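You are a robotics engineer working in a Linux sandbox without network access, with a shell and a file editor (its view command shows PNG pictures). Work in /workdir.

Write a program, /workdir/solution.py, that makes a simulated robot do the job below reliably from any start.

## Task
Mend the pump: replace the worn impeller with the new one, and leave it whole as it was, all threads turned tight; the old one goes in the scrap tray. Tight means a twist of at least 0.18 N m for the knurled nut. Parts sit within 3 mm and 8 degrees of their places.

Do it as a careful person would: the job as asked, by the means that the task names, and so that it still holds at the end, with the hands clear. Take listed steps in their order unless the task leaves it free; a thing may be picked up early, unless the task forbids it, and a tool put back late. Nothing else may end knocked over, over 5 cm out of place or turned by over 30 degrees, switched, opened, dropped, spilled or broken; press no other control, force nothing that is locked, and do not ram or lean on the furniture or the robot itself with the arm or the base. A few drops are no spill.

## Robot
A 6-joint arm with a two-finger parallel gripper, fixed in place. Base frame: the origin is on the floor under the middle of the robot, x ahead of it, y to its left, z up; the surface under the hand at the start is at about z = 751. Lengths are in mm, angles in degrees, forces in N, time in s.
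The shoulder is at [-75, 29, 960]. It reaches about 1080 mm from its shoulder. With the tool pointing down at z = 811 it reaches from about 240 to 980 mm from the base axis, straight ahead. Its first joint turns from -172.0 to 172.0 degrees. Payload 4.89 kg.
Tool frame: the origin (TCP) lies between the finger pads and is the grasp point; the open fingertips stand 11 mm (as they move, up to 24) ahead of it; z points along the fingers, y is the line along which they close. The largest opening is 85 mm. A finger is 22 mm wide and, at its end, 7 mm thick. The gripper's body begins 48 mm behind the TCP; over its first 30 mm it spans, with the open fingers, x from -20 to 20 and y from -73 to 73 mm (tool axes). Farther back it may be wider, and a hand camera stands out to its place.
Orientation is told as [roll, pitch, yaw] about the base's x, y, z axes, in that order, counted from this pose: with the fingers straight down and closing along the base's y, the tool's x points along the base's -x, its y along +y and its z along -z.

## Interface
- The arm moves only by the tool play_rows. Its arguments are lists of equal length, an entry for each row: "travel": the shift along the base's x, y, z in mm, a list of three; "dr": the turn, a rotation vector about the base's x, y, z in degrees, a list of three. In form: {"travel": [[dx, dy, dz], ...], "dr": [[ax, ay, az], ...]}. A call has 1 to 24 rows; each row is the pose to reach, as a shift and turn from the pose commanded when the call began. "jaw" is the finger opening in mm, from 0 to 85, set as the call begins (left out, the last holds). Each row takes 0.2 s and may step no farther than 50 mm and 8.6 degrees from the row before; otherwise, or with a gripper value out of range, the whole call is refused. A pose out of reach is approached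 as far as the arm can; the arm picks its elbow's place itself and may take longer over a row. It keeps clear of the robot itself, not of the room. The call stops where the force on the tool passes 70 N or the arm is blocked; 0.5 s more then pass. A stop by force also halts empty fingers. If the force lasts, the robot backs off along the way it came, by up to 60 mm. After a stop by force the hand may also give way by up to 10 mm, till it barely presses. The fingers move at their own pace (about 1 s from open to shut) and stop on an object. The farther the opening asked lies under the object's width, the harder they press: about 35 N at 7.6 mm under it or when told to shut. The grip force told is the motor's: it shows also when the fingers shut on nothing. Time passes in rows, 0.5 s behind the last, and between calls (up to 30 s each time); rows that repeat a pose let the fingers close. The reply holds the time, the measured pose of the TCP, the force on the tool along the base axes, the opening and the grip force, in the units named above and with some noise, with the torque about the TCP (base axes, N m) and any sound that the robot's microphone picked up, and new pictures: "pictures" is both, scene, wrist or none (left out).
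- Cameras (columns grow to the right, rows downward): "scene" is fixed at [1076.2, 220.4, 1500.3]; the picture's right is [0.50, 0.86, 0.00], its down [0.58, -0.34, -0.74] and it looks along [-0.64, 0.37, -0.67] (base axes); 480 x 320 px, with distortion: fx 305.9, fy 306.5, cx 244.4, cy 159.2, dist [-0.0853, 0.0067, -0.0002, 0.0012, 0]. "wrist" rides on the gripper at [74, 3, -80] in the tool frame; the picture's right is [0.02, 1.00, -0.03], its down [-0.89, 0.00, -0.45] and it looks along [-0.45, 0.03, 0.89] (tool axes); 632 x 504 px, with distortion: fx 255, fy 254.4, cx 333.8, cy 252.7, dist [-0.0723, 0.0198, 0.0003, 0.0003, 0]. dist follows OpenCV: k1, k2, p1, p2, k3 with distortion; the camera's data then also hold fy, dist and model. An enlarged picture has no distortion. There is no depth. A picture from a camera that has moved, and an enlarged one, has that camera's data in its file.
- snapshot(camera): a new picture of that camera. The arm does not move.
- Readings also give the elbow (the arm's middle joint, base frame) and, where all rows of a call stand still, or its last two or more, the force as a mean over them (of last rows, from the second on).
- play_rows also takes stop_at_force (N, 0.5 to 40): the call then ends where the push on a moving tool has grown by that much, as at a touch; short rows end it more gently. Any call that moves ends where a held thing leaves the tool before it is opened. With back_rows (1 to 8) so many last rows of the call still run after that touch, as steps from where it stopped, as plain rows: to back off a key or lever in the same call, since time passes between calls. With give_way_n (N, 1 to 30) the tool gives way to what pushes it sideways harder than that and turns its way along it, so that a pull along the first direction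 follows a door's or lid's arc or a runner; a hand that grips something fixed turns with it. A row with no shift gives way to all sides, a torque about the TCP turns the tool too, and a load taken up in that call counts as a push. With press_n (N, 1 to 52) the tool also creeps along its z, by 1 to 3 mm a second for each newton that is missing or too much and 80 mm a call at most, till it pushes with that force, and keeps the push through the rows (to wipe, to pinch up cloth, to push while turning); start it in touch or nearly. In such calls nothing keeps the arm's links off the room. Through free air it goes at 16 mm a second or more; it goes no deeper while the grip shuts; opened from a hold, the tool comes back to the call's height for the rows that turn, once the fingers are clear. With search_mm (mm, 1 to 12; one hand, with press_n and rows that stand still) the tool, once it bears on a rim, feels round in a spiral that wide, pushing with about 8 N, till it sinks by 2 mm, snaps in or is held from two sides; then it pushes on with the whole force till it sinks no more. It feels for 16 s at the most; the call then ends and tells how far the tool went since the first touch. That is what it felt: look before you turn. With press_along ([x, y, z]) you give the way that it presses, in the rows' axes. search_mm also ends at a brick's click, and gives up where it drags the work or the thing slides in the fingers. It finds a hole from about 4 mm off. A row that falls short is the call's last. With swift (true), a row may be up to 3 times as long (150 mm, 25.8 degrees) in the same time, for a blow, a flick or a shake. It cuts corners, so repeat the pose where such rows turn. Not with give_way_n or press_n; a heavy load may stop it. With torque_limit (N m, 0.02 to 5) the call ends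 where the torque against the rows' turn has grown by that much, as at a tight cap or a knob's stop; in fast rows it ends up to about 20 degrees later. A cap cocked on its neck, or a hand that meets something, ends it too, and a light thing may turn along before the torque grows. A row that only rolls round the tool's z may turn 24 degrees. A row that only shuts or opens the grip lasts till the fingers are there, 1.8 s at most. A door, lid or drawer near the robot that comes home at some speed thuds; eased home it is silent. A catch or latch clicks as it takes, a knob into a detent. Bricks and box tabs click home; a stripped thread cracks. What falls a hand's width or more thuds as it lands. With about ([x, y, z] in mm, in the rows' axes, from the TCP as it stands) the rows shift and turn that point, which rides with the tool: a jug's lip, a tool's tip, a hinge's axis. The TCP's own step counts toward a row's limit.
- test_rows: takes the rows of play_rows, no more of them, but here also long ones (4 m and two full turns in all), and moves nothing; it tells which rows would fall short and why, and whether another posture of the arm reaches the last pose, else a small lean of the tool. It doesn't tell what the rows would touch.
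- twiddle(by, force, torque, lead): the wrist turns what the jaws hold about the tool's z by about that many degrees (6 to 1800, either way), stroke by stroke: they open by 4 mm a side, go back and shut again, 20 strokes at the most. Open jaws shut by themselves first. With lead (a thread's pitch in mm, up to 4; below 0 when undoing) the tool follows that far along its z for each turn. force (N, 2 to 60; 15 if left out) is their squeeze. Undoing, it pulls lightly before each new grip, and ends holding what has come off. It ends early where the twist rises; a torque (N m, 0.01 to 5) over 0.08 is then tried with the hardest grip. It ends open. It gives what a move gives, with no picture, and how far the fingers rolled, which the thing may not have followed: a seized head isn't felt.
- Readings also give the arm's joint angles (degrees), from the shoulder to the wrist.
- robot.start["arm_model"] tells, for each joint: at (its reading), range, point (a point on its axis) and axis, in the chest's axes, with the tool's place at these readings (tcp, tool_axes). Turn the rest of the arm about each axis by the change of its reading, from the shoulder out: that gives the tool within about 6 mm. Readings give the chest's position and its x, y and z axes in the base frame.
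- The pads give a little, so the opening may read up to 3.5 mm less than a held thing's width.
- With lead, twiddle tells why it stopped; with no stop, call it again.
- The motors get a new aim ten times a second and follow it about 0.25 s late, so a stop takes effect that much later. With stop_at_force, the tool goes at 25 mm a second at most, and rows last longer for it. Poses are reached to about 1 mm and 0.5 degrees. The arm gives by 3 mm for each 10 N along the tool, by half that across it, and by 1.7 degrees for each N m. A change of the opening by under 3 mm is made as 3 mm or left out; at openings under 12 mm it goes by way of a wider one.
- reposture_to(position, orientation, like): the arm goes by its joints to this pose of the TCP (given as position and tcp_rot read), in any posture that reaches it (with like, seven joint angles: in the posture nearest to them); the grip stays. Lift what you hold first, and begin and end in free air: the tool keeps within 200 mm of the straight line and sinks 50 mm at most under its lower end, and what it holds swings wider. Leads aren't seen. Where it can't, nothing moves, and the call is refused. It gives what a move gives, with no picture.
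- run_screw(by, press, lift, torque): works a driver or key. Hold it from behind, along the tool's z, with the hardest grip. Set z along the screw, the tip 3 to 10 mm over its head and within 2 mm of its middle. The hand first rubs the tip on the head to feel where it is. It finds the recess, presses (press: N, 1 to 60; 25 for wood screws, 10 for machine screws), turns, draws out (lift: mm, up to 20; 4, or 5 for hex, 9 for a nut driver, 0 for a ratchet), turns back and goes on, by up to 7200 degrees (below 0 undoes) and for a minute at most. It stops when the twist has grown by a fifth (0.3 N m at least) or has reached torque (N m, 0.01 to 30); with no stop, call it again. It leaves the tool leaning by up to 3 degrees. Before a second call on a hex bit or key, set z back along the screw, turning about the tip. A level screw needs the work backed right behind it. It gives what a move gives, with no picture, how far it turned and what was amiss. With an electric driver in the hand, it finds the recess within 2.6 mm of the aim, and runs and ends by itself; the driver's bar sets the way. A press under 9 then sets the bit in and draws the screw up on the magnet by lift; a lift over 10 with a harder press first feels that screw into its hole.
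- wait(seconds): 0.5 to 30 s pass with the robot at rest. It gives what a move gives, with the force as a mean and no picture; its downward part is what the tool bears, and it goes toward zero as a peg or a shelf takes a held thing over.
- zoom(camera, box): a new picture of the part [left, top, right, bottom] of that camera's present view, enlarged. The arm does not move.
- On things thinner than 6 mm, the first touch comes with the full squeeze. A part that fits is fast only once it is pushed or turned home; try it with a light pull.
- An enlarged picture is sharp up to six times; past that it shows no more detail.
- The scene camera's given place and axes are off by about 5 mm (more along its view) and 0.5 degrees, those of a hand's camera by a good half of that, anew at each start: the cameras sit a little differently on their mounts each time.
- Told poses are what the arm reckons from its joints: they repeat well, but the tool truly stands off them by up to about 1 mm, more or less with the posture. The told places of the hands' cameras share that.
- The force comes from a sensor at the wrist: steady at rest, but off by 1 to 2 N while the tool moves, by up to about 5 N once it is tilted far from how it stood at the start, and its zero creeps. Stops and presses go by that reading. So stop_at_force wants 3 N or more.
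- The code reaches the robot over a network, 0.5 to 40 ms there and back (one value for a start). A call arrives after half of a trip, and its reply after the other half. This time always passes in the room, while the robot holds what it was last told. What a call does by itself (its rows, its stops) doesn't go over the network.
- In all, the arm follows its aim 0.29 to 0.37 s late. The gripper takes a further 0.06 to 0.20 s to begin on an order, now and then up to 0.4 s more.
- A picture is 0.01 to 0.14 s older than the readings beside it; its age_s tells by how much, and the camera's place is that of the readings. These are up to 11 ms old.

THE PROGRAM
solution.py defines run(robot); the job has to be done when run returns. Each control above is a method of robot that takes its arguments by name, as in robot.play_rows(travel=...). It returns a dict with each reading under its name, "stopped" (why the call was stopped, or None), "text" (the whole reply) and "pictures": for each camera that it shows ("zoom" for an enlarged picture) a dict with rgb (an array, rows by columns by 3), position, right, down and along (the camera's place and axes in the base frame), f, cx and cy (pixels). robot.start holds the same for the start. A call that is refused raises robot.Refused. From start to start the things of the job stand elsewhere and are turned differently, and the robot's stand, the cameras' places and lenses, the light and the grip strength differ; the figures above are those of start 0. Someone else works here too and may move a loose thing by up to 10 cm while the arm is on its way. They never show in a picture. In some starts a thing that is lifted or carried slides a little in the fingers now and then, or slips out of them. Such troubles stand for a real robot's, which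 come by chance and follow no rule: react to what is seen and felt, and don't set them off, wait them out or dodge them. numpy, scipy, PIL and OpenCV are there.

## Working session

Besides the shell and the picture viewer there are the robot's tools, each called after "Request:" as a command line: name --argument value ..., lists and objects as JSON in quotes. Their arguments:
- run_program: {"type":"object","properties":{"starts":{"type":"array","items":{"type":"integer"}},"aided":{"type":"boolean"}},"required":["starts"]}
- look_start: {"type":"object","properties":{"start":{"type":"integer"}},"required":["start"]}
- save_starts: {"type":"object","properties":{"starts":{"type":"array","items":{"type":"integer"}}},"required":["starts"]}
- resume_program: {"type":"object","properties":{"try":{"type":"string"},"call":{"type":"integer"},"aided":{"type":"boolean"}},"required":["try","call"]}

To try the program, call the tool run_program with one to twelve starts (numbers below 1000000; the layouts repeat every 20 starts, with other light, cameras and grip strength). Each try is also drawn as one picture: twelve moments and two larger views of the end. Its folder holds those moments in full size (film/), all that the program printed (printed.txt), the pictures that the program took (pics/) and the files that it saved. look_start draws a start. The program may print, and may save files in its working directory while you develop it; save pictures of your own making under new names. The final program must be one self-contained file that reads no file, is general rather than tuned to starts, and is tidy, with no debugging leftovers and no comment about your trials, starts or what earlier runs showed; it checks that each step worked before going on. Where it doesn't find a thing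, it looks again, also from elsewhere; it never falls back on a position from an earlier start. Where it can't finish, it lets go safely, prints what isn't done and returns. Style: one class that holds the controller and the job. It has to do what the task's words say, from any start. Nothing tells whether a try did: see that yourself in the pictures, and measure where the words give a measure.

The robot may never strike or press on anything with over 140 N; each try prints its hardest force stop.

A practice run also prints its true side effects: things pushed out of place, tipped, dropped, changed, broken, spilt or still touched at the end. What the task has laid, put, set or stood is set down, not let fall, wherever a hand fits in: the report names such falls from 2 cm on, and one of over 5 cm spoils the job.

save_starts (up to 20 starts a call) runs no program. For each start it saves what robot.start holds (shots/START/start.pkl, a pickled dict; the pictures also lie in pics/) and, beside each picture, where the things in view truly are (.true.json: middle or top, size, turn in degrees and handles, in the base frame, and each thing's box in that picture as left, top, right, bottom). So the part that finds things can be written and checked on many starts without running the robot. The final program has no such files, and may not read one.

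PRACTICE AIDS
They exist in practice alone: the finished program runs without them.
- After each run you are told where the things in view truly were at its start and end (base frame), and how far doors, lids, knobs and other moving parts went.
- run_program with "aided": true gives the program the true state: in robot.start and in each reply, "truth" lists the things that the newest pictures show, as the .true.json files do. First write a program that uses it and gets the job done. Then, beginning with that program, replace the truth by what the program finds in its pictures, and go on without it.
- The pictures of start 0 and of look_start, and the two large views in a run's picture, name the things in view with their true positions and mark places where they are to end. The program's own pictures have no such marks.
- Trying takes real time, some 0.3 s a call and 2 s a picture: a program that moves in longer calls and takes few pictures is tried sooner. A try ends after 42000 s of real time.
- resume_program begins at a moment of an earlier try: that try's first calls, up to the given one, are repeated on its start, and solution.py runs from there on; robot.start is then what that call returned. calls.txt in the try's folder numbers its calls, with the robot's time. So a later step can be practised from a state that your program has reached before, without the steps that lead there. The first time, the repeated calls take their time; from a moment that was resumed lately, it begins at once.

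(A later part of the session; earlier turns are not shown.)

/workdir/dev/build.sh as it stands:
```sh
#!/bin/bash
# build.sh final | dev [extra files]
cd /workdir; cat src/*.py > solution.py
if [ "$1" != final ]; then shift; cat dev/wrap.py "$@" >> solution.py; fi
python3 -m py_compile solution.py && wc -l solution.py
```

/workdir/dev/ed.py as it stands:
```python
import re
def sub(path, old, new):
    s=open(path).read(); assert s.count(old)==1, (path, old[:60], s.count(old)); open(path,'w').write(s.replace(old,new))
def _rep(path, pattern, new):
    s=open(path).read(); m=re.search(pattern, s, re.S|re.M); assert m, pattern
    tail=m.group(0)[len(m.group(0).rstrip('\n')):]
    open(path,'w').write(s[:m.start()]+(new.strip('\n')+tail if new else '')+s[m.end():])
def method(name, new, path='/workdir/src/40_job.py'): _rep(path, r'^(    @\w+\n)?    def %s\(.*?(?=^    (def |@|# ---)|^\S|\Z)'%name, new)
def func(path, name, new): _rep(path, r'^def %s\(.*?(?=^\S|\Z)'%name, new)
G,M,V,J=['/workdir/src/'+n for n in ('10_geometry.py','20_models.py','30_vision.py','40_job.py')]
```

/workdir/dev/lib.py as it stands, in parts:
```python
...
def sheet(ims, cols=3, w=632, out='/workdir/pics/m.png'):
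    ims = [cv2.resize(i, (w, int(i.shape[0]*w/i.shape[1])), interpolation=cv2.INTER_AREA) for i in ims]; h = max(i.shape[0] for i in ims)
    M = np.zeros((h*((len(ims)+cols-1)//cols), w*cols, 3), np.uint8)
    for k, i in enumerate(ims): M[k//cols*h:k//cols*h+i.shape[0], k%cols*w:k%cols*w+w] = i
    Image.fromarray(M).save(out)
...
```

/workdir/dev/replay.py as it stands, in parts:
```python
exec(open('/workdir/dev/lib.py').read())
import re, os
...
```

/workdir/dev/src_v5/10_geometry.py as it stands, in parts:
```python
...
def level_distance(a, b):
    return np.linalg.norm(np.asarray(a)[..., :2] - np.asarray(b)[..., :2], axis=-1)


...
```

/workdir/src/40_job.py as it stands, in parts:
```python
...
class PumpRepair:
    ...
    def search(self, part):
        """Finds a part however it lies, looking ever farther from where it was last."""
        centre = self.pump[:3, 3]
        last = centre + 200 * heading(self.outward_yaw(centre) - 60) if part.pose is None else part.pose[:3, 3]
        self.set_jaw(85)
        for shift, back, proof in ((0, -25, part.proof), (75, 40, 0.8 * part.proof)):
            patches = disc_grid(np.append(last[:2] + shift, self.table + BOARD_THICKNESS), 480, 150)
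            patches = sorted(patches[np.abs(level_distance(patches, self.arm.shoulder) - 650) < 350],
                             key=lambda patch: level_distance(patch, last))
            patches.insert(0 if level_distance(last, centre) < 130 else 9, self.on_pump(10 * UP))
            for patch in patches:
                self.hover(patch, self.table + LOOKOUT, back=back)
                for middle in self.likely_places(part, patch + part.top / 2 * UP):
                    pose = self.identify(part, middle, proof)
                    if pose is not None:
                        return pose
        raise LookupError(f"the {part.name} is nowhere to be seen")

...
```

View /workdir/pics/m.png

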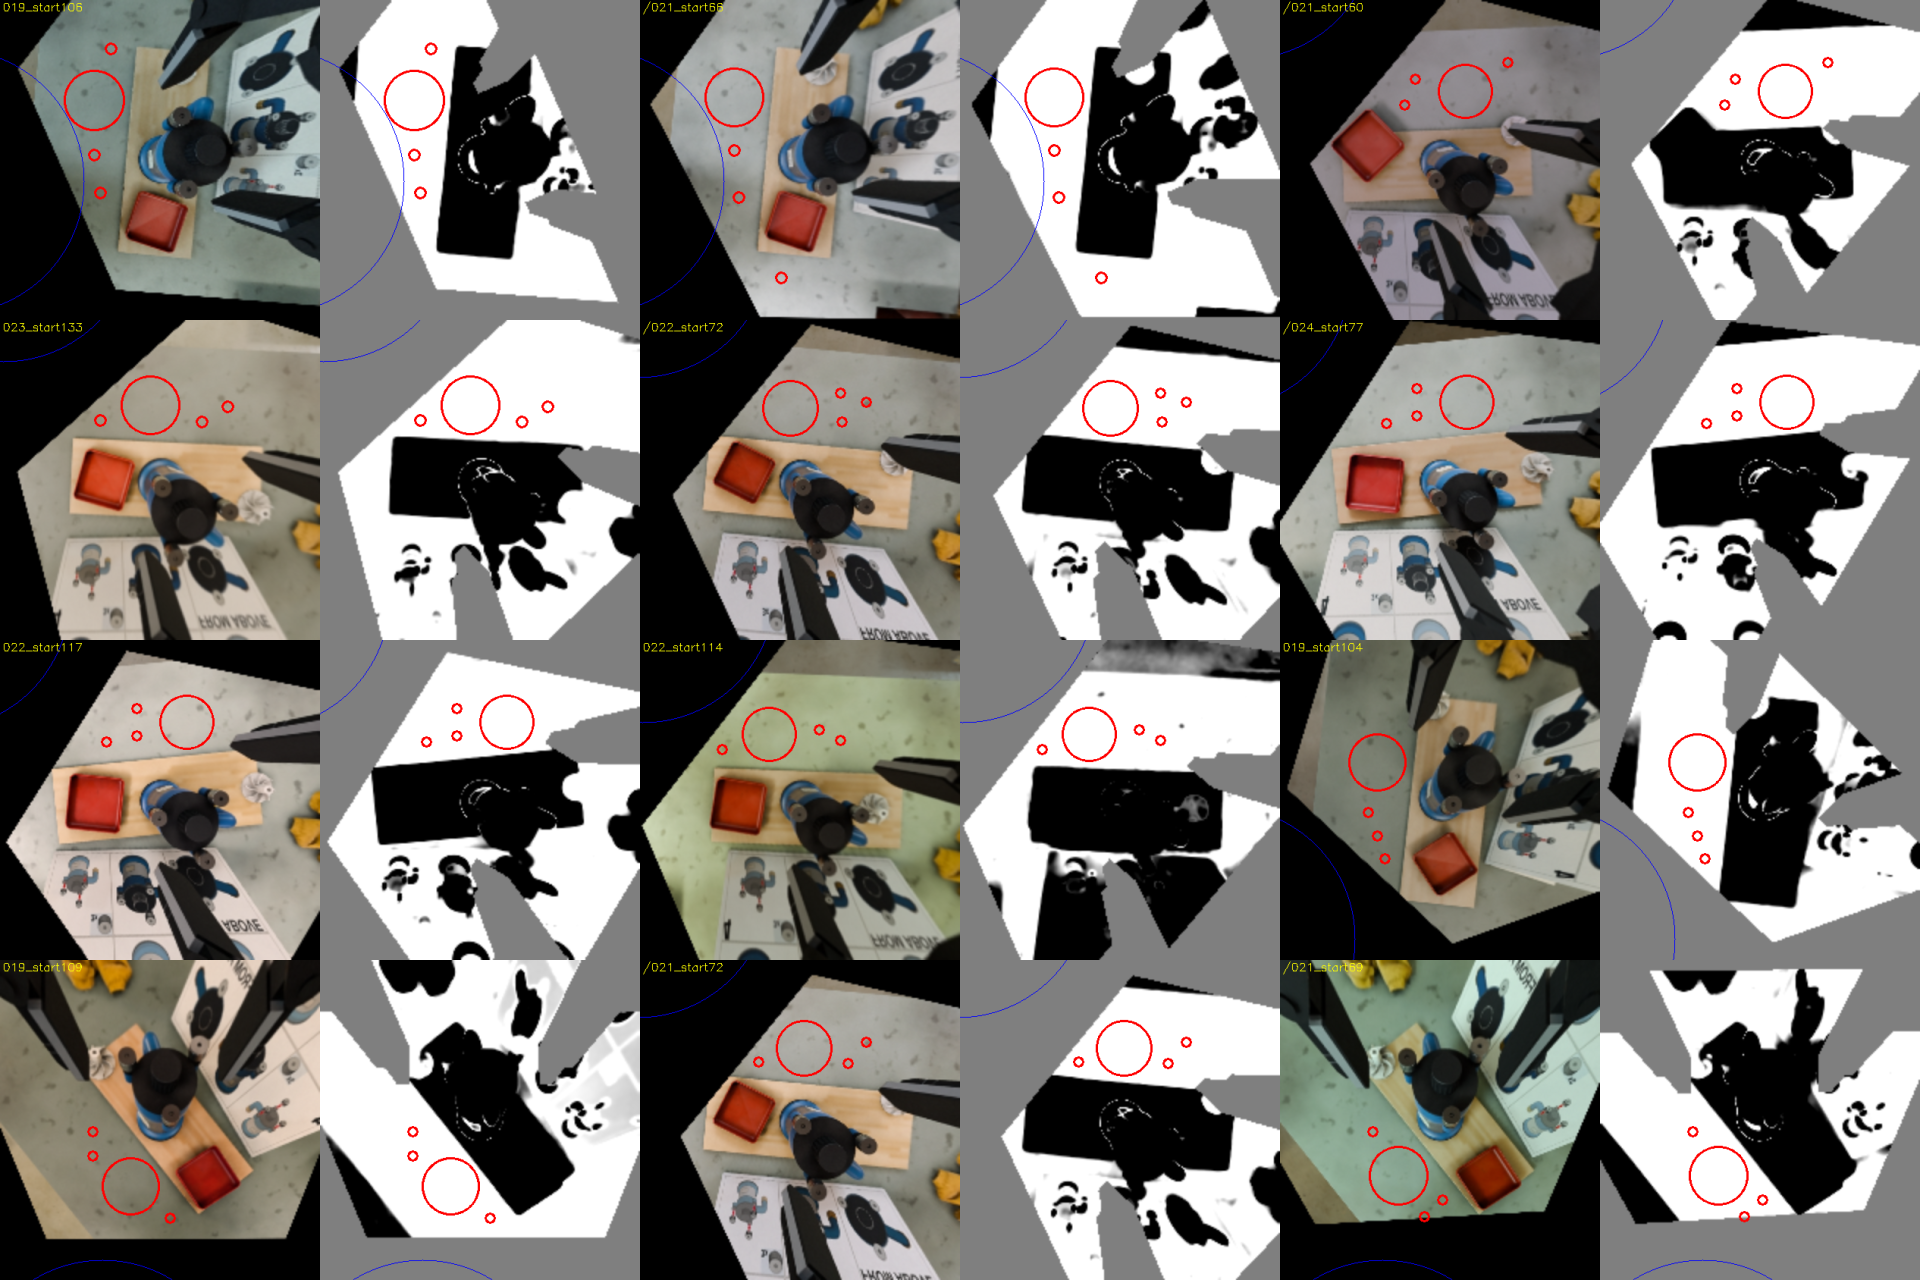

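```bash
cd /workdir && sed -n 335,420p runs/025_start146/calls.txt | cut -c1-200; ls runs/025_start146/pics/*.png | sed 's/.*\///' | tr '\n' ' '
```

```text
335 572.5 s play_rows
336 572.5 s snapshot
337 577.7 s play_rows
338 578.8 s play_rows
339 579.6 s play_rows
340 580.5 s play_rows
341 582.8 s play_rows
342 584.8 s play_rows
343 586.0 s play_rows
344 587.5 s play_rows
345 588.9 s play_rows
346 593.4 s play_rows
347 594.3 s play_rows
348 594.3 s zoom
349 601.4 s play_rows
350 602.2 s play_rows
351 602.2 s zoom
352 609.4 s play_rows
353 610.3 s play_rows
354 610.3 s zoom
355 618.3 s play_rows
356 619.2 s play_rows
357 619.2 s zoom
358 626.7 s play_rows
359 627.5 s play_rows
360 627.5 s zoom
361 630.0 s play_rows
362 630.9 s play_rows
363 630.9 s zoom
364 633.6 s play_rows
365 634.5 s play_rows
366 634.5 s zoom
367 636.6 s play_rows
368 637.4 s play_rows
369 637.4 s zoom
370 641.5 s play_rows
371 642.4 s play_rows
372 642.4 s zoom
373 650.0 s play_rows
374 650.9 s play_rows
375 650.9 s zoom
376 653.4 s play_rows
377 654.2 s play_rows
378 654.2 s zoom
379 656.7 s play_rows
380 657.6 s play_rows
381 657.6 s zoom
382 659.7 s play_rows
383 660.6 s play_rows
384 660.6 s zoom
385 665.4 s play_rows
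386 666.3 s play_rows
387 666.3 s zoom
388 668.8 s play_rows
389 669.7 s play_rows
390 669.7 s zoom
391 672.2 s play_rows
392 673.0 s play_rows
393 673.0 s zoom
394 675.3 s play_rows
395 676.2 s play_rows
396 676.2 s zoom
397 683.4 s play_rows
398 684.3 s play_rows
399 684.3 s zoom
400 695.1 s play_rows
401 696.2 s play_rows
402 697.0 s play_rows
403 697.0 s zoom
404 707.3 s play_rows
405 708.1 s play_rows
406 708.2 s zoom
407 716.5 s play_rows
408 717.3 s play_rows
409 717.3 s zoom
410 719.8 s play_rows
411 720.7 s play_rows
412 720.7 s zoom
413 723.3 s play_rows
414 724.2 s play_rows
415 724.2 s zoom
416 726.3 s play_rows
417 727.2 s play_rows
418 727.2 s zoom
419 732.3 s play_rows
420 733.2 s play_rows
000_scene.png 000_wrist.png 001_scene.png 004_wrist.png 005_zoom.png 009_zoom.png 013_zoom.png 018_zoom.png 022_zoom.png 032_zoom.png 036_zoom.png 039_zoom.png 043_zoom.png 046_zoom.png 047_zoom.png 051_wrist.png 055_wrist.png 058_wrist.png 062_zoom.png 1001_zoom.png 1004_zoom.png 1007_zoom.png 1010_zoom.png 1014_zoom.png 1017_zoom.png 1020_zoom.png 1023_zoom.png 1026_zoom.png 1029_zoom.png 1033_zoom.png 1036_zoom.png 1039_zoom.png 1042_zoom.png 1045_zoom.png 1052_zoom.png 1056_zoom.png 1059_zoom.png 1062_zoom.png 1065_zoom.png 1068_zoom.png 1071_zoom.png 1074_zoom.png 1077_zoom.png 1080_zoom.png 1083_zoom.png 1086_zoom.png 1089_zoom.png 1092_zoom.png 1096_zoom.png 1100_zoom.png 1103_zoom.png 1106_zoom.png 1109_zoom.png 1112_zoom.png 1115_zoom.png 1118_zoom.png 1121_zoom.png 1124_zoom.png 1127_zoom.png 1130_zoom.png 1133_zoom.png 1136_zoom.png 1139_zoom.png 1142_zoom.png 1145_zoom.png 1148_zoom.png 1151_zoom.png 1154_zoom.png 1157_zoom.png 1160_zoom.png 1164_zoom.png 1167_zoom.png 1170_zoom.png 1173_zoom.png 1176_zoom.png 1179_zoom.png 1183_zoom.png 1186_zoom.png 1189_zoom.png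 1192_zoom.png 1195_zoom.png 1198_zoom.png 1201_zoom.png 1204_zoom.png 1207_zoom.png 1210_zoom.png 1213_zoom.png 1216_zoom.png 1219_zoom.png 1223_zoom.png 1226_zoom.png 1229_zoom.png 1232_zoom.png 1236_zoom.png 1240_zoom.png 1243_zoom.png 1246_zoom.png 1249_zoom.png 1252_zoom.png 1255_zoom.png 1258_zoom.png 1261_zoom.png 1264_zoom.png 1267_zoom.png 126_zoom.png 1270_zoom.png 1273_zoom.png 1276_zoom.png 1280_zoom.png 1285_zoom.png 1289_zoom.png 1292_zoom.png 1295_zoom.png 1298_zoom.png 1301_zoom.png 1304_zoom.png 1307_zoom.png 1310_zoom.png 1313_zoom.png 1316_zoom.png 1319_zoom.png 1322_zoom.png 1325_zoom.png 1328_zoom.png 1332_zoom.png 1335_zoom.png 1338_zoom.png 1343_zoom.png 1346_zoom.png 1349_zoom.png 134_zoom.png 1352_zoom.png 1355_zoom.png 1358_zoom.png 1361_zoom.png 1364_zoom.png 1367_zoom.png 1370_zoom.png 1373_zoom.png 1376_zoom.png 1379_zoom.png 137_wrist.png 1382_zoom.png 1385_zoom.png 1388_zoom.png 1391_zoom.png 1394_zoom.png 1397_zoom.png 1400_zoom.png 1403_zoom.png 1406_zoom.png 1409_zoom.png 140_zoom.png 1412_zoom.png 1416_zoom.png 1419_zoom.png 1422_zoom.png 1425_zoom.png 1428_zoom.png 1431_zoom.png 1434_zoom.png 1437_zoom.png 1440_zoom.png 1444_zoom.png 1447_zoom.png 1450_zoom.png 1453_zoom.png 1456_zoom.png 1459_zoom.png 1462_zoom.png 1465_zoom.png 1468_zoom.png 1471_zoom.png 1474_zoom.png 1477_zoom.png 1480_zoom.png 1483_zoom.png 1487_zoom.png 1490_zoom.png 1493_zoom.png 1496_zoom.png 1499_zoom.png 1502_zoom.png 1505_zoom.png 1508_zoom.png 1511_zoom.png 1514_zoom.png 1517_zoom.png 1520_zoom.png 1523_zoom.png 1526_zoom.png 1529_zoom.png 1532_zoom.png 1535_zoom.png 1538_zoom.png 1541_zoom.png 1544_zoom.png 1547_zoom.png 1550_zoom.png 1553_zoom.png 1556_zoom.png 1559_zoom.png 1562_zoom.png 1565_zoom.png 1568_zoom.png 1571_zoom.png 1574_zoom.png 1577_zoom.png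 1580_zoom.png 1584_zoom.png 1587_zoom.png 1590_zoom.png 1593_zoom.png 1596_zoom.png 1599_zoom.png 1603_zoom.png 1606_zoom.png 1609_zoom.png 1612_zoom.png 1615_zoom.png 1618_zoom.png 1621_zoom.png 1624_zoom.png 1627_zoom.png 1630_zoom.png 1633_zoom.png 1636_zoom.png 1639_zoom.png 1642_zoom.png 1645_zoom.png 1648_zoom.png 1651_zoom.png 1654_zoom.png 1657_zoom.png 1661_zoom.png 1664_zoom.png 1667_zoom.png 1670_zoom.png 1673_zoom.png 1676_zoom.png 1679_zoom.png 1682_zoom.png 1685_zoom.png 1688_zoom.png 1691_zoom.png 1694_zoom.png 1697_zoom.png 1700_zoom.png 1703_zoom.png 1706_zoom.png 1709_zoom.png 1712_zoom.png 1715_zoom.png 1718_zoom.png 1721_zoom.png 1724_zoom.png 1727_zoom.png 1730_zoom.png 1733_zoom.png 1736_zoom.png 1739_zoom.png 1742_zoom.png 1745_zoom.png 1748_zoom.png 1751_zoom.png 1754_zoom.png 1757_zoom.png 1760_zoom.png 1763_zoom.png 1767_zoom.png 1770_zoom.png 1773_zoom.png 197_zoom.png 200_zoom.png 203_zoom.png 207_zoom.png 210_zoom.png 213_wrist.png 216_zoom.png 275_zoom.png 281_wrist.png 284_zoom.png 291_wrist.png 294_zoom.png 303_wrist.png 306_zoom.png 315_wrist.png 318_zoom.png 326_wrist.png 329_zoom.png 335_wrist.png 339_zoom.png 346_wrist.png 353_zoom.png 357_zoom.png 360_zoom.png 363_zoom.png 366_zoom.png 369_zoom.png 376_zoom.png 383_wrist.png 396_zoom.png 399_zoom.png 402_zoom.png 406_zoom.png 409_zoom.png 412_zoom.png 415_zoom.png 418_zoom.png 421_zoom.png 425_zoom.png 428_zoom.png 431_zoom.png 434_zoom.png 437_zoom.png 440_zoom.png 443_zoom.png 446_zoom.png 449_zoom.png 454_zoom.png 457_zoom.png 460_zoom.png 463_zoom.png 466_zoom.png 469_zoom.png 473_zoom.png 476_zoom.png 479_zoom.png 482_zoom.png 485_zoom.png 488_zoom.png 491_zoom.png 494_zoom.png 497_zoom.png 501_zoom.png 504_zoom.png 507_zoom.png 510_zoom.png 513_zoom.png 516_zoom.png 519_zoom.png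 522_zoom.png 525_zoom.png 529_zoom.png 532_zoom.png 535_zoom.png 538_zoom.png 542_zoom.png 545_zoom.png 548_zoom.png 552_zoom.png 555_zoom.png 558_zoom.png 561_zoom.png 564_zoom.png 567_zoom.png 570_zoom.png 573_zoom.png 577_zoom.png 580_zoom.png 583_zoom.png 586_zoom.png 589_zoom.png 592_zoom.png 596_zoom.png 601_zoom.png 604_zoom.png 607_zoom.png 610_zoom.png 613_zoom.png 616_zoom.png 619_zoom.png 622_zoom.png 625_zoom.png 628_zoom.png 631_zoom.png 635_zoom.png 638_zoom.png 642_zoom.png 646_zoom.png 650_zoom.png 654_zoom.png 657_zoom.png 660_zoom.png 663_zoom.png 666_zoom.png 669_zoom.png 672_zoom.png 675_zoom.png 678_zoom.png 681_zoom.png 684_zoom.png 687_zoom.png 690_zoom.png 694_zoom.png 697_zoom.png 700_zoom.png 703_zoom.png 707_zoom.png 710_zoom.png 713_zoom.png 716_zoom.png 719_zoom.png 728_zoom.png 731_zoom.png 734_zoom.png 737_zoom.png 740_zoom.png 743_zoom.png 746_zoom.png 750_zoom.png 753_zoom.png 756_zoom.png 759_zoom.png 762_zoom.png 765_zoom.png 768_zoom.png 771_zoom.png 774_zoom.png 777_zoom.png 780_zoom.png 783_zoom.png 786_zoom.png 789_zoom.png 793_zoom.png 797_zoom.png 800_zoom.png 803_zoom.png 806_zoom.png 809_zoom.png 812_zoom.png 815_zoom.png 818_zoom.png 821_zoom.png 824_zoom.png 827_zoom.png 831_zoom.png 834_zoom.png 837_zoom.png 840_zoom.png 843_zoom.png 846_zoom.png 849_zoom.png 852_zoom.png 855_zoom.png 858_zoom.png 861_zoom.png 864_zoom.png 867_zoom.png 870_zoom.png 873_zoom.png 876_zoom.png 879_zoom.png 884_zoom.png 887_zoom.png 890_zoom.png 893_zoom.png 896_zoom.png 899_zoom.png 902_zoom.png 905_zoom.png 908_zoom.png 911_zoom.png 914_zoom.png 918_zoom.png 921_zoom.png 925_zoom.png 929_zoom.png 932_zoom.png 935_zoom.png 938_zoom.png 941_zoom.png 944_zoom.png 947_zoom.png 950_zoom.png 953_zoom.png 956_zoom.png 959_zoom.png 962_zoom.png 965_zoom.png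 969_zoom.png 973_zoom.png 977_zoom.png 980_zoom.png 983_zoom.png 986_zoom.png 989_zoom.png 992_zoom.png 995_zoom.png 998_zoom.png 
```

```bash
cd /workdir && cat dev/inject.py; grep "< survey" runs/026_start146/log.txt; grep "< identify\|< find_tray" runs/026_start146/log.txt | head -3; python3 - <<'E'
exec(open('/workdir/dev/lib.py').read())
fs=['353','357','360','363','366','369','376','396','399','402','406','409']
ims=[]
for f in fs:
    im=np.array(Image.open('runs/025_start146/pics/%s_zoom.png'%f).convert('RGB')).copy(); cv2.putText(im,f,(5,30),0,1,(255,255,0),2); ims.append(im)
sheet(ims,cols=4,w=400)
E
```

```text
_DROPS = 2
def _main(job, rec):
    rng = np.random.default_rng(int(abs(rec.start['position'][0] * 10 + rec.start['pictures']['wrist']['cx'] * 100)))
    pool = [('first nut', 'take'), ('second nut', 'take'), ('third nut', 'take'), ('first nut', 'screw'), ('second nut', 'screw'), ('third nut', 'screw')]
    big = [('cover', 'take'), ('cover', 'put the cover'), ('worn impeller', 'put'), ('new impeller', 'fit')]
    plan = [pool[i] for i in rng.permutation(6)[:_DROPS]] + [big[i] for i in rng.permutation(4)[:2]]
    plan = {k: rng.uniform(0, 1) for k in plan}; state = dict(step='', far=False)
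    att = job.attempt
    def attempt(words, *a): state.update(step=words, far=False); return att(words, *a)
    job.attempt = attempt
    real = rec.__getattr__('play_rows')
    def play_rows(**kw):
        p = job.held
        key = p and next((k for k in plan if k[0] == p.name and state['step'].startswith(k[1])), None)
        if key and not p.on_pump and set(kw) == {'travel', 'dr'}:
            T, D = np.array(kw['travel']), np.array(kw['dr']); home = job.home_of(p)[:3, 3]
            d = level_distance(p.pose[:3, 3] + T, home); inbound = key[1] in ('screw', 'fit', 'put the cover')
            at = max(plan[key] - 0.4, 0.01) * (110 if p.kind == 'nut' else 90)
            hit = np.flatnonzero(d < at + 3 if inbound else d > at)
            if len(hit) and len(T) > 2:
                k = hit[0]; del plan[key]
                if k: real(travel=T[:k].tolist(), dr=D[:k].tolist())
                o = T[k - 1] if k else 0
                rep = real(travel=(T[k:k + 2] - o).tolist(), dr=[[0, 0, 0]] * len(T[k:k + 2]), jaw=float(p.width + 20))
                _log('INJECT', key, round(at)); print('DROP', key, round(at))
                return {**rep, 'stopped': 'the held thing left the tool'}
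        return real(**kw)
    rec.play_rows = play_rows
    job.run()
< survey mount [-1.69 -0.52 -1.41  0.02 -0.05  0.02] scale 1.0960 pump [610.08 -59.43 882.03] yaw -94.5 tilt 0.0 table 753.1
< identify new impeller [ 657.1  -293.13  762.01] yaw 50.3 tilt 0.2 ERR [ 1.13 -1.07  0.68] yaw 0.3 tilt 0
< find_tray (array([590.05,  93.07, 784.13]), 124)
< identify third nut [458.71  72.34 751.49] yaw 97.5 tilt 0.4 ERR [ 0.64 -0.65 -0.66] yaw 0.0 tilt 0
```

View /workdir/pics/m.png

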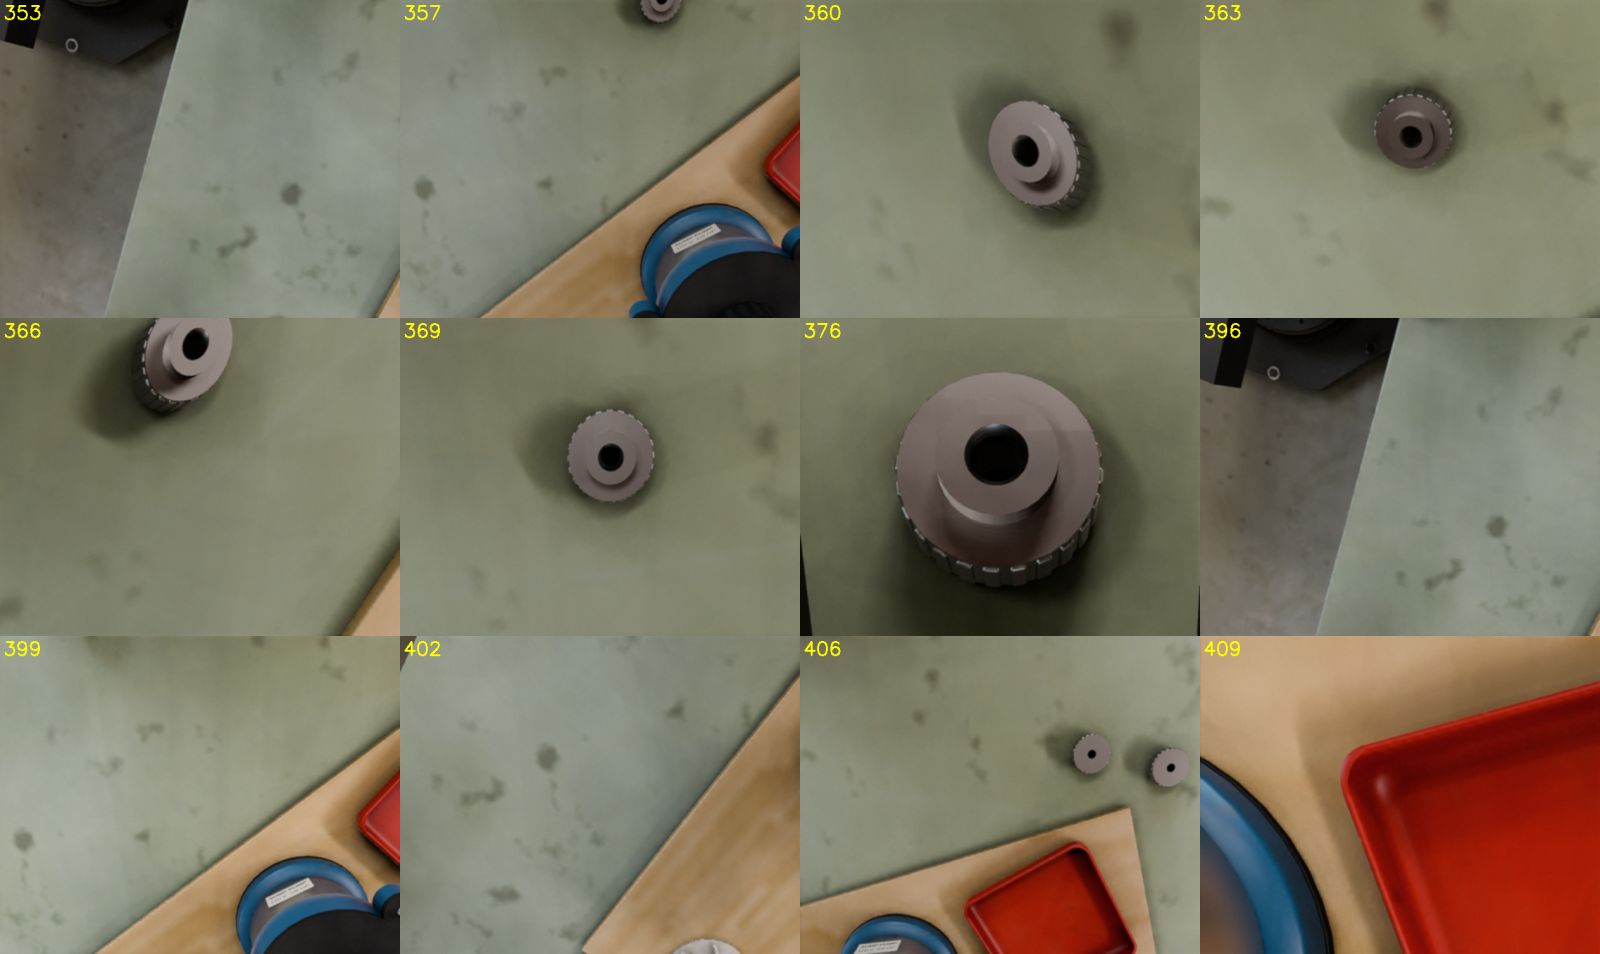

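```bash
cd /workdir && python3 - <<'E'
import sys; sys.path.insert(0,'/workdir/dev')
from ed import *
sub(J,"np.abs(level_distance(patches, self.arm.shoulder) - 650) < 350","np.abs(level_distance(patches, self.arm.shoulder) - 600) < 400")
E
grep -n "dev cap" dev/wrap.py; awk 'length>120' src/*.py; dev/build.sh dev
```

```text
16:            if rep.get('t', 0) > 3200: raise TimeoutError('dev cap')
1802 solution.py
```

Request:
run_program --starts '[166,186,156,160,151,164,149,152,154,157,159,153]'

```text
start 166: the program ran to its end; ended at 951 s after 608 calls; force stops 0; side effects: none; picture: runs/028_start166/film.png
truly, at the start (base frame, mm): new impeller middle [656.0, -292.0, 777.0], turned -40.0 degrees; intake cover middle [620.0, -60.0, 897.0], turned -94.0 degrees; knurled nut middle [676.0, -64.0, 896.0], turned -94.0 degrees; knurled nut middle [581.0, 0.0, 897.0], turned -97.0 degrees; knurled nut middle [572.0, -114.0, 896.0], turned -94.0 degrees; scrap top [588.0, 94.0, 765.0], turned -161.0 degrees; scrap tray middle [588.0, 94.0, 771.0], turned -161.0 degrees; spare sump pump middle [616.0, -81.0, 832.0], turned -94.0 degrees
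truly, at the end (base frame, mm): intake cover middle [620.0, -61.0, 897.0], turned -95.0 degrees; knurled nut middle [675.0, -66.0, 896.0], turned 156.0 degrees; knurled nut middle [581.0, 0.0, 896.0], turned -163.0 degrees; knurled nut middle [571.0, -114.0, 896.0], turned 142.0 degrees; worn impeller middle [588.0, 94.0, 780.0], turned -60.0 degrees; scrap top [588.0, 94.0, 765.0], turned -161.0 degrees; spare sump pump middle [615.0, -82.0, 832.0], turned -95.0 degrees; scrap tray middle [588.0, 94.0, 771.0], turned -161.0 degrees; pump work board middle [615.0, -78.0, 756.0], turned -85.0 degrees; sump pump leaflet middle [869.0, -122.0, 884.0], turned -83.0 degrees
The pump is mended.

start 186: the program ran to its end; ended at 675 s after 415 calls; force stops 0; side effects: none; picture: runs/028_start186/film.png
truly, at the start (base frame, mm): new impeller middle [657.0, -292.0, 777.0], turned -40.0 degrees; intake cover middle [620.0, -60.0, 897.0], turned -94.0 degrees; knurled nut middle [676.0, -64.0, 896.0], turned -94.0 degrees; knurled nut middle [581.0, 0.0, 897.0], turned -97.0 degrees; knurled nut middle [572.0, -114.0, 896.0], turned -94.0 degrees; scrap top [588.0, 94.0, 765.0], turned -161.0 degrees; spare sump pump middle [616.0, -81.0, 832.0], turned -94.0 degrees; pump work board middle [616.0, -78.0, 756.0], turned -84.0 degrees; sump pump leaflet middle [869.0, -121.0, 884.0], turned -83.0 degrees; scrap tray middle [588.0, 94.0, 771.0], turned -161.0 degrees
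truly, at the end (base frame, mm): intake cover middle [445.0, -251.0, 768.0], turned -135.0 degrees; knurled nut middle [442.0, -99.0, 761.0], turned -98.0 degrees; knurled nut middle [449.0, 41.0, 761.0], turned -38.0 degrees; knurled nut middle [593.0, 161.0, 774.0], turned 83.0 degrees; worn impeller middle [545.0, 253.0, 768.0], turned -75.0 degrees; scrap top [589.0, 115.0, 765.0], turned -162.0 degrees; scrap tray middle [589.0, 115.0, 771.0], turned -162.0 degrees; spare sump pump middle [616.0, -81.0, 832.0], turned -94.0 degrees; pump work board middle [616.0, -78.0, 756.0], turned -84.0 degrees
take off nut 3: the third nut slipped out of the fingers
put the worn impeller in the tray: something is in the way under the worn impeller
put the worn impeller in the tray: something is in the way under the worn impeller
put the worn impeller in the tray: something is in the way under the worn impeller
put the worn impeller in the tray: something is in the way under the worn impeller
put the worn impeller in the tray: something is in the way under the worn impeller
put the worn impeller in the tray: something is in the way under the worn impeller
put the worn impeller in the tray: something is in the way under the worn impeller
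put the worn impeller in the tray: something is in the way under the worn impeller
put the worn impeller in the tray: something is in the way under the worn impeller
put the worn impeller in the tray: something is in the way under the worn impeller
put the worn impeller in the tray: something is in the way under the worn impeller
put the worn impeller in the tray: something is in the way under the worn impeller
Not done: put the worn impeller in the tray; fit the new impeller; put the cover back; screw on nut 1; screw on nut 2; screw on nut 3; tighten nut 1; tighten nut 2; tighten nut 3; see that the worn impeller is still in the tray

start 156: the program ran to its end; ended at 1143 s after 760 calls; force stops 0; side effects: none; picture: runs/028_start156/film.png
truly, at the start (base frame, mm): new impeller middle [596.0, -397.0, 768.0], turned -92.0 degrees; intake cover middle [614.0, -160.0, 884.0], turned -77.0 degrees; knurled nut middle [666.0, -148.0, 883.0], turned -77.0 degrees; knurled nut middle [561.0, -115.0, 884.0], turned 30.0 degrees; knurled nut middle [586.0, -223.0, 883.0], turned 51.0 degrees; scrap top [604.0, -7.0, 757.0], turned -167.0 degrees; spare sump pump middle [617.0, -180.0, 822.0], turned -77.0 degrees; pump work board middle [631.0, -176.0, 748.0], turned -84.0 degrees
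truly, at the end (base frame, mm): intake cover middle [618.0, -162.0, 884.0], turned -79.0 degrees; knurled nut middle [669.0, -152.0, 883.0], turned -120.0 degrees; knurled nut middle [565.0, -116.0, 883.0], turned 7.0 degrees; knurled nut middle [586.0, -224.0, 883.0], turned 48.0 degrees; worn impeller middle [606.0, -8.0, 772.0], turned -59.0 degrees; scrap top [604.0, -8.0, 757.0], turned -167.0 degrees; spare sump pump middle [618.0, -183.0, 822.0], turned -79.0 degrees; scrap tray middle [604.0, -8.0, 765.0], turned -167.0 degrees; sump pump leaflet middle [866.0, -159.0, 876.0], turned -88.0 degrees; pump work board middle [632.0, -177.0, 748.0], turned -84.0 degrees
take off nut 2: the second nut slipped out of the fingers
screw on nut 2: the second nut slipped out of the fingers
The pump is mended.

start 160: the program ran to its end; ended at 1192 s after 726 calls; force stops 0; side effects: none; picture: runs/028_start160/film.png
truly, at the start (base frame, mm): new impeller middle [770.0, 536.0, 774.0], turned 128.0 degrees; intake cover middle [580.0, 624.0, 884.0], turned -13.0 degrees; knurled nut middle [592.0, 673.0, 883.0], turned 173.0 degrees; knurled nut middle [521.0, 596.0, 883.0], turned 60.0 degrees; knurled nut middle [622.0, 573.0, 883.0], turned -31.0 degrees; scrap top [392.0, 569.0, 763.0], turned 46.0 degrees
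truly, at the end (base frame, mm): intake cover middle [580.0, 625.0, 884.0], turned -15.0 degrees; knurled nut middle [593.0, 673.0, 882.0], turned 66.0 degrees; knurled nut middle [520.0, 599.0, 882.0], turned 100.0 degrees; knurled nut middle [620.0, 573.0, 882.0], turned -77.0 degrees; worn impeller middle [391.0, 572.0, 778.0], turned 0.0 degrees; scrap top [392.0, 569.0, 763.0], turned 46.0 degrees; spare sump pump middle [599.0, 618.0, 825.0], turned -15.0 degrees; scrap tray middle [392.0, 569.0, 770.0], turned 46.0 degrees; pump work board middle [567.0, 623.0, 755.0], turned -2.0 degrees; sump pump leaflet middle [545.0, 846.0, 884.0], turned 2.0 degrees
take off the cover: something is in the way under the cover
put the cover back: the cover slipped out of the fingers
screw on nut 1: the first nut is no longer where it was seen
screw on nut 2: the second nut slipped out of the fingers
The pump is mended.

start 151: the program ran to its end; ended at 1693 s after 1052 calls; force stops 0; side effects: none; picture: runs/028_start151/film.png
truly, at the start (base frame, mm): new impeller middle [578.0, 620.0, 764.0], turned -1.0 degrees; intake cover middle [357.0, 594.0, 872.0], turned 25.0 degrees; knurled nut middle [336.0, 639.0, 872.0], turned -108.0 degrees; knurled nut middle [328.0, 537.0, 871.0], turned 25.0 degrees; knurled nut middle [420.0, 580.0, 871.0], turned 3.0 degrees; scrap top [208.0, 514.0, 754.0], turned -166.0 degrees; scrap tray middle [208.0, 514.0, 762.0], turned -166.0 degrees; spare sump pump middle [376.0, 600.0, 814.0], turned 25.0 degrees
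truly, at the end (base frame, mm): intake cover middle [360.0, 595.0, 872.0], turned 25.0 degrees; knurled nut middle [338.0, 639.0, 871.0], turned 19.0 degrees; knurled nut middle [330.0, 537.0, 871.0], turned 10.0 degrees; knurled nut middle [423.0, 581.0, 871.0], turned 118.0 degrees; worn impeller middle [210.0, 517.0, 768.0], turned 15.0 degrees; scrap top [209.0, 514.0, 754.0], turned -166.0 degrees; spare sump pump middle [378.0, 601.0, 814.0], turned 25.0 degrees; scrap tray middle [209.0, 514.0, 762.0], turned -166.0 degrees; pump work board middle [377.0, 600.0, 745.0], turned 6.0 degrees; sump pump leaflet middle [276.0, 823.0, 874.0], turned 14.0 degrees
screw on nut 1: the first nut slipped out of the fingers
screw on nut 1: the arm does not get there
screw on nut 1: the arm does not get there
screw on nut 2: the second nut is no longer where it was seen
The pump is mended.

start 164: the program ran to its end; ended at 974 s after 597 calls; force stops 0; side effects: none; picture: runs/028_start164/film.png
truly, at the start (base frame, mm): new impeller middle [612.0, -611.0, 781.0], turned 178.0 degrees; intake cover middle [643.0, -367.0, 897.0], turned -84.0 degrees; knurled nut middle [696.0, -361.0, 896.0], turned -84.0 degrees; knurled nut middle [595.0, -317.0, 897.0], turned -129.0 degrees; knurled nut middle [607.0, -427.0, 896.0], turned -84.0 degrees; scrap top [634.0, -203.0, 770.0], turned -123.0 degrees; spare sump pump middle [643.0, -388.0, 835.0], turned -84.0 degrees; scrap tray middle [634.0, -203.0, 777.0], turned -123.0 degrees
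truly, at the end (base frame, mm): intake cover middle [644.0, -368.0, 897.0], turned -84.0 degrees; knurled nut middle [697.0, -363.0, 896.0], turned 105.0 degrees; knurled nut middle [596.0, -317.0, 896.0], turned 103.0 degrees; knurled nut middle [607.0, -427.0, 896.0], turned 97.0 degrees; worn impeller middle [636.0, -204.0, 785.0], turned -119.0 degrees; scrap top [635.0, -203.0, 770.0], turned -123.0 degrees; spare sump pump middle [644.0, -389.0, 835.0], turned -84.0 degrees; scrap tray middle [635.0, -203.0, 777.0], turned -123.0 degrees; pump work board middle [651.0, -361.0, 761.0], turned -84.0 degrees; sump pump leaflet middle [904.0, -372.0, 889.0], turned -72.0 degrees
The pump is mended.

start 149: the program ran to its end; ended at 961 s after 604 calls; force stops 0; side effects: none; picture: runs/028_start149/film.png
truly, at the start (base frame, mm): new impeller middle [52.0, -861.0, 771.0], turned -4.0 degrees; intake cover middle [217.0, -728.0, 889.0], turned -128.0 degrees; knurled nut middle [259.0, -761.0, 889.0], turned 170.0 degrees; knurled nut middle [217.0, -657.0, 887.0], turned -128.0 degrees; knurled nut middle [148.0, -746.0, 887.0], turned -128.0 degrees; scrap top [325.0, -567.0, 759.0], turned -33.0 degrees
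truly, at the end (base frame, mm): intake cover middle [217.0, -729.0, 888.0], turned -129.0 degrees; knurled nut middle [259.0, -762.0, 887.0], turned -87.0 degrees; knurled nut middle [218.0, -658.0, 887.0], turned -82.0 degrees; knurled nut middle [148.0, -746.0, 887.0], turned -91.0 degrees; worn impeller middle [327.0, -568.0, 775.0], turned -120.0 degrees; scrap top [325.0, -568.0, 759.0], turned -33.0 degrees; spare sump pump middle [202.0, -744.0, 825.0], turned -129.0 degrees; scrap tray middle [325.0, -568.0, 766.0], turned -33.0 degrees; sump pump leaflet middle [427.0, -851.0, 879.0], turned -120.0 degrees; pump work board middle [228.0, -721.0, 751.0], turned -129.0 degrees
The pump is mended.

start 152: the program ran to its end; ended at 1147 s after 681 calls; force stops 0; side effects: none; picture: runs/028_start152/film.png
truly, at the start (base frame, mm): new impeller middle [730.0, 565.0, 779.0], turned -3.0 degrees; intake cover middle [486.0, 630.0, 891.0], turned 17.0 degrees; knurled nut middle [471.0, 680.0, 890.0], turned 17.0 degrees; knurled nut middle [446.0, 576.0, 890.0], turned 17.0 degrees; knurled nut middle [548.0, 607.0, 891.0], turned -10.0 degrees; scrap top [344.0, 591.0, 769.0], turned -63.0 degrees; spare sump pump middle [505.0, 634.0, 831.0], turned 17.0 degrees; scrap tray middle [344.0, 591.0, 776.0], turned -63.0 degrees
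truly, at the end (base frame, mm): intake cover middle [485.0, 633.0, 891.0], turned 16.0 degrees; knurled nut middle [471.0, 682.0, 890.0], turned -170.0 degrees; knurled nut middle [444.0, 579.0, 890.0], turned -63.0 degrees; knurled nut middle [547.0, 608.0, 890.0], turned 33.0 degrees; worn impeller middle [343.0, 594.0, 783.0], turned 30.0 degrees; scrap top [343.0, 592.0, 769.0], turned -63.0 degrees; spare sump pump middle [505.0, 636.0, 831.0], turned 16.0 degrees; scrap tray middle [343.0, 592.0, 776.0], turned -63.0 degrees; pump work board middle [508.0, 624.0, 761.0], turned 5.0 degrees; sump pump leaflet middle [486.0, 872.0, 889.0], turned 6.0 degrees
screw on nut 1: the first nut is no longer where it was seen
The pump is mended.

start 154: the program ran to its end; ended at 950 s after 621 calls; force stops 0; side effects: none; picture: runs/028_start154/film.png
truly, at the start (base frame, mm): new impeller middle [658.0, 572.0, 781.0], turned -81.0 degrees; intake cover middle [472.0, 563.0, 890.0], turned 1.0 degrees; knurled nut middle [471.0, 613.0, 888.0], turned 1.0 degrees; knurled nut middle [421.0, 522.0, 889.0], turned 114.0 degrees; knurled nut middle [525.0, 525.0, 890.0], turned -146.0 degrees; scrap top [312.0, 557.0, 770.0], turned 10.0 degrees; spare sump pump middle [491.0, 561.0, 831.0], turned 1.0 degrees
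truly, at the end (base frame, mm): intake cover middle [474.0, 565.0, 890.0], turned 1.0 degrees; knurled nut middle [473.0, 615.0, 888.0], turned 136.0 degrees; knurled nut middle [423.0, 524.0, 888.0], turned -133.0 degrees; knurled nut middle [526.0, 526.0, 888.0], turned 34.0 degrees; worn impeller middle [314.0, 559.0, 785.0], turned 15.0 degrees; scrap top [313.0, 558.0, 770.0], turned 10.0 degrees; spare sump pump middle [493.0, 563.0, 831.0], turned 1.0 degrees; scrap tray middle [313.0, 558.0, 777.0], turned 10.0 degrees; sump pump leaflet middle [488.0, 788.0, 891.0], turned 3.0 degrees; pump work board middle [489.0, 572.0, 762.0], turned 2.0 degrees
The pump is mended.

start 157: the program ran to its end; ended at 1026 s after 627 calls; force stops 0; side effects: none; picture: runs/028_start157/film.png
truly, at the start (base frame, mm): new impeller middle [889.0, 500.0, 777.0], turned -21.0 degrees; intake cover middle [649.0, 545.0, 887.0], turned -18.0 degrees; knurled nut middle [665.0, 593.0, 886.0], turned 128.0 degrees; knurled nut middle [587.0, 523.0, 886.0], turned -18.0 degrees; knurled nut middle [686.0, 491.0, 887.0], turned 158.0 degrees; scrap top [476.0, 536.0, 767.0], turned 6.0 degrees
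truly, at the end (base frame, mm): intake cover middle [652.0, 547.0, 887.0], turned -20.0 degrees; knurled nut middle [669.0, 594.0, 886.0], turned -3.0 degrees; knurled nut middle [588.0, 527.0, 886.0], turned -175.0 degrees; knurled nut middle [686.0, 491.0, 886.0], turned 102.0 degrees; worn impeller middle [477.0, 536.0, 781.0], turned 5.0 degrees; scrap top [477.0, 536.0, 767.0], turned 6.0 degrees; spare sump pump middle [669.0, 538.0, 828.0], turned -20.0 degrees; sump pump leaflet middle [582.0, 759.0, 887.0], turned -1.0 degrees; scrap tray middle [477.0, 536.0, 773.0], turned 6.0 degrees; pump work board middle [636.0, 524.0, 758.0], turned -6.0 degrees
The pump is mended.

start 159: the program ran to its end; ended at 988 s after 623 calls; force stops 0; side effects: none; picture: runs/028_start159/film.png
truly, at the start (base frame, mm): new impeller middle [837.0, 215.0, 773.0], turned -123.0 degrees; intake cover middle [722.0, 354.0, 891.0], turned -32.0 degrees; knurled nut middle [751.0, 400.0, 890.0], turned 137.0 degrees; knurled nut middle [652.0, 348.0, 891.0], turned 59.0 degrees; knurled nut middle [746.0, 288.0, 889.0], turned -32.0 degrees; scrap top [600.0, 473.0, 761.0], turned 44.0 degrees; spare sump pump middle [739.0, 341.0, 827.0], turned -32.0 degrees; pump work board middle [745.0, 350.0, 753.0], turned -44.0 degrees
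truly, at the end (base frame, mm): intake cover middle [723.0, 354.0, 891.0], turned -33.0 degrees; knurled nut middle [753.0, 399.0, 889.0], turned 109.0 degrees; knurled nut middle [653.0, 348.0, 889.0], turned 110.0 degrees; knurled nut middle [747.0, 287.0, 889.0], turned -36.0 degrees; worn impeller middle [601.0, 472.0, 777.0], turned -15.0 degrees; scrap top [600.0, 473.0, 761.0], turned 44.0 degrees; spare sump pump middle [740.0, 340.0, 827.0], turned -33.0 degrees; scrap tray middle [600.0, 473.0, 768.0], turned 44.0 degrees; pump work board middle [745.0, 350.0, 753.0], turned -44.0 degrees; sump pump leaflet middle [932.0, 505.0, 881.0], turned -44.0 degrees
The pump is mended.

start 153: the program ran to its end; ended at 1033 s after 648 calls; force stops 0; side effects: none; picture: runs/028_start153/film.png
truly, at the start (base frame, mm): new impeller middle [708.0, 723.0, 775.0], turned -123.0 degrees; intake cover middle [468.0, 671.0, 896.0], turned 20.0 degrees; knurled nut middle [449.0, 723.0, 894.0], turned 20.0 degrees; knurled nut middle [429.0, 610.0, 894.0], turned 20.0 degrees; knurled nut middle [536.0, 649.0, 894.0], turned 20.0 degrees; scrap top [326.0, 649.0, 764.0], turned -74.0 degrees
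truly, at the end (base frame, mm): intake cover middle [467.0, 671.0, 896.0], turned 20.0 degrees; knurled nut middle [448.0, 723.0, 894.0], turned 29.0 degrees; knurled nut middle [428.0, 611.0, 894.0], turned 27.0 degrees; knurled nut middle [536.0, 649.0, 894.0], turned 22.0 degrees; worn impeller middle [326.0, 651.0, 779.0], turned 8.0 degrees; scrap top [326.0, 649.0, 764.0], turned -74.0 degrees; spare sump pump middle [488.0, 676.0, 831.0], turned 20.0 degrees; scrap tray middle [326.0, 649.0, 771.0], turned -74.0 degrees; sump pump leaflet middle [438.0, 904.0, 883.0], turned -1.0 degrees; pump work board middle [484.0, 657.0, 755.0], turned 3.0 degrees
put the cover back: the cover slipped out of the fingers
The pump is mended.
```

```bash
cd /workdir && grep -n "^[<!]\|^> attempt\|^> retrieve\|^> set_down" runs/028_start186/log.txt | cut -c1-170 | sed -n 18,62p
```

```text
179:< free_spot [449.87  40.94 752.57]
186:< sight_pump [609.98 -59.11 881.84] yaw -94.5 tilt 0.0 lifts [7.   1.01 0.1 ]
232:< comes_free True
233:> set_down  752.5680025627867
240:< sight second nut [450.71  41.26 799.95] yaw -0.1 tilt 0.5 
241:< check_hold in_hand [-0.41  0.09 26.75] yaw 165.0 tilt 179.4
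251:< sight second nut [449.44  40.64 753.06] yaw -0.1 tilt 0.0 
252:> attempt take off nut 3 
257:< free_spot [561.98 252.89 752.57]
264:< sight_pump [609.87 -59.17 881.84] yaw -94.5 tilt 0.0 lifts [7.  7.  0.1]
322:< comes_free True
323:> set_down  752.5680025627867
325:! set_down the third nut slipped out of the fingers
329:> retrieve third nut
336:< likely_places [595.12  87.39 770.45] [array([593.1 , 158.96, 788.7 ]), array([620.77, 180.36, 768.65]), array([560.21,  55.76, 770.92])]
359:< identify third nut [593.73 160.19 765.75] yaw 66.8 tilt 0.3 
360:> attempt take off the cover 
365:< free_spot [ 437.87 -243.17  752.57]
371:< sight_pump [610.2  -59.31 881.84] yaw -94.2 tilt 0.0 lifts [7. 7. 7.]
375:< choose_grip (90, 0, 0, 0)
382:< sight cover [609.83 -59.15 882.14] yaw -94.2 tilt 0.1 
387:> set_down  752.5680025627867
394:< sight cover [ 437.7  -243.91  802.22] yaw -135.4 tilt 0.3 
395:< check_hold in_hand [-0.15  0.21 34.78] yaw -89.7 tilt 179.7
405:< sight cover [ 437.46 -243.34  752.52] yaw -135.3 tilt 0.1 
406:> attempt put the worn impeller in the tray 
412:< sight_pump [610.18 -59.12 881.84] yaw -94.5 tilt 0.0 lifts [7. 7. 7.]
416:< sight worn impeller [610.23 -59.18 862.91] yaw -94.6 tilt 0.1 
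419:< choose_grip (90, 0, 0, 0)
426:< sight worn impeller [610.36 -59.36 862.68] yaw -94.5 tilt 0.3 
439:< find_tray (array([589.97, 114.33, 783.57]), 124)
440:> set_down  756.5680025627867
447:< sight worn impeller [590.35 115.71 817.02] yaw -179.6 tilt 0.1 
448:< check_hold in_hand [ 1.87 -0.21 35.87] yaw -90.3 tilt 179.5
451:! set_down something is in the way under the worn impeller
458:< find_tray (array([589.97, 114.33, 783.57]), 124)
459:> set_down  756.5680025627867
466:< sight worn impeller [590.69 114.29 815.74] yaw -179.5 tilt 1.1 
467:< check_hold in_hand [ 1.51  0.16 36.35] yaw -90.2 tilt 178.7
470:! set_down something is in the way under the worn impeller
477:< find_tray (array([589.97, 114.33, 783.57]), 124)
478:> set_down  756.5680025627867
485:< sight worn impeller [589.82 115.29 815.79] yaw -179.8 tilt 2.5 
486:< check_hold in_hand [ 2.23  0.36 36.38] yaw -90.2 tilt 176.5
489:! set_down something is in the way under the worn impeller
```

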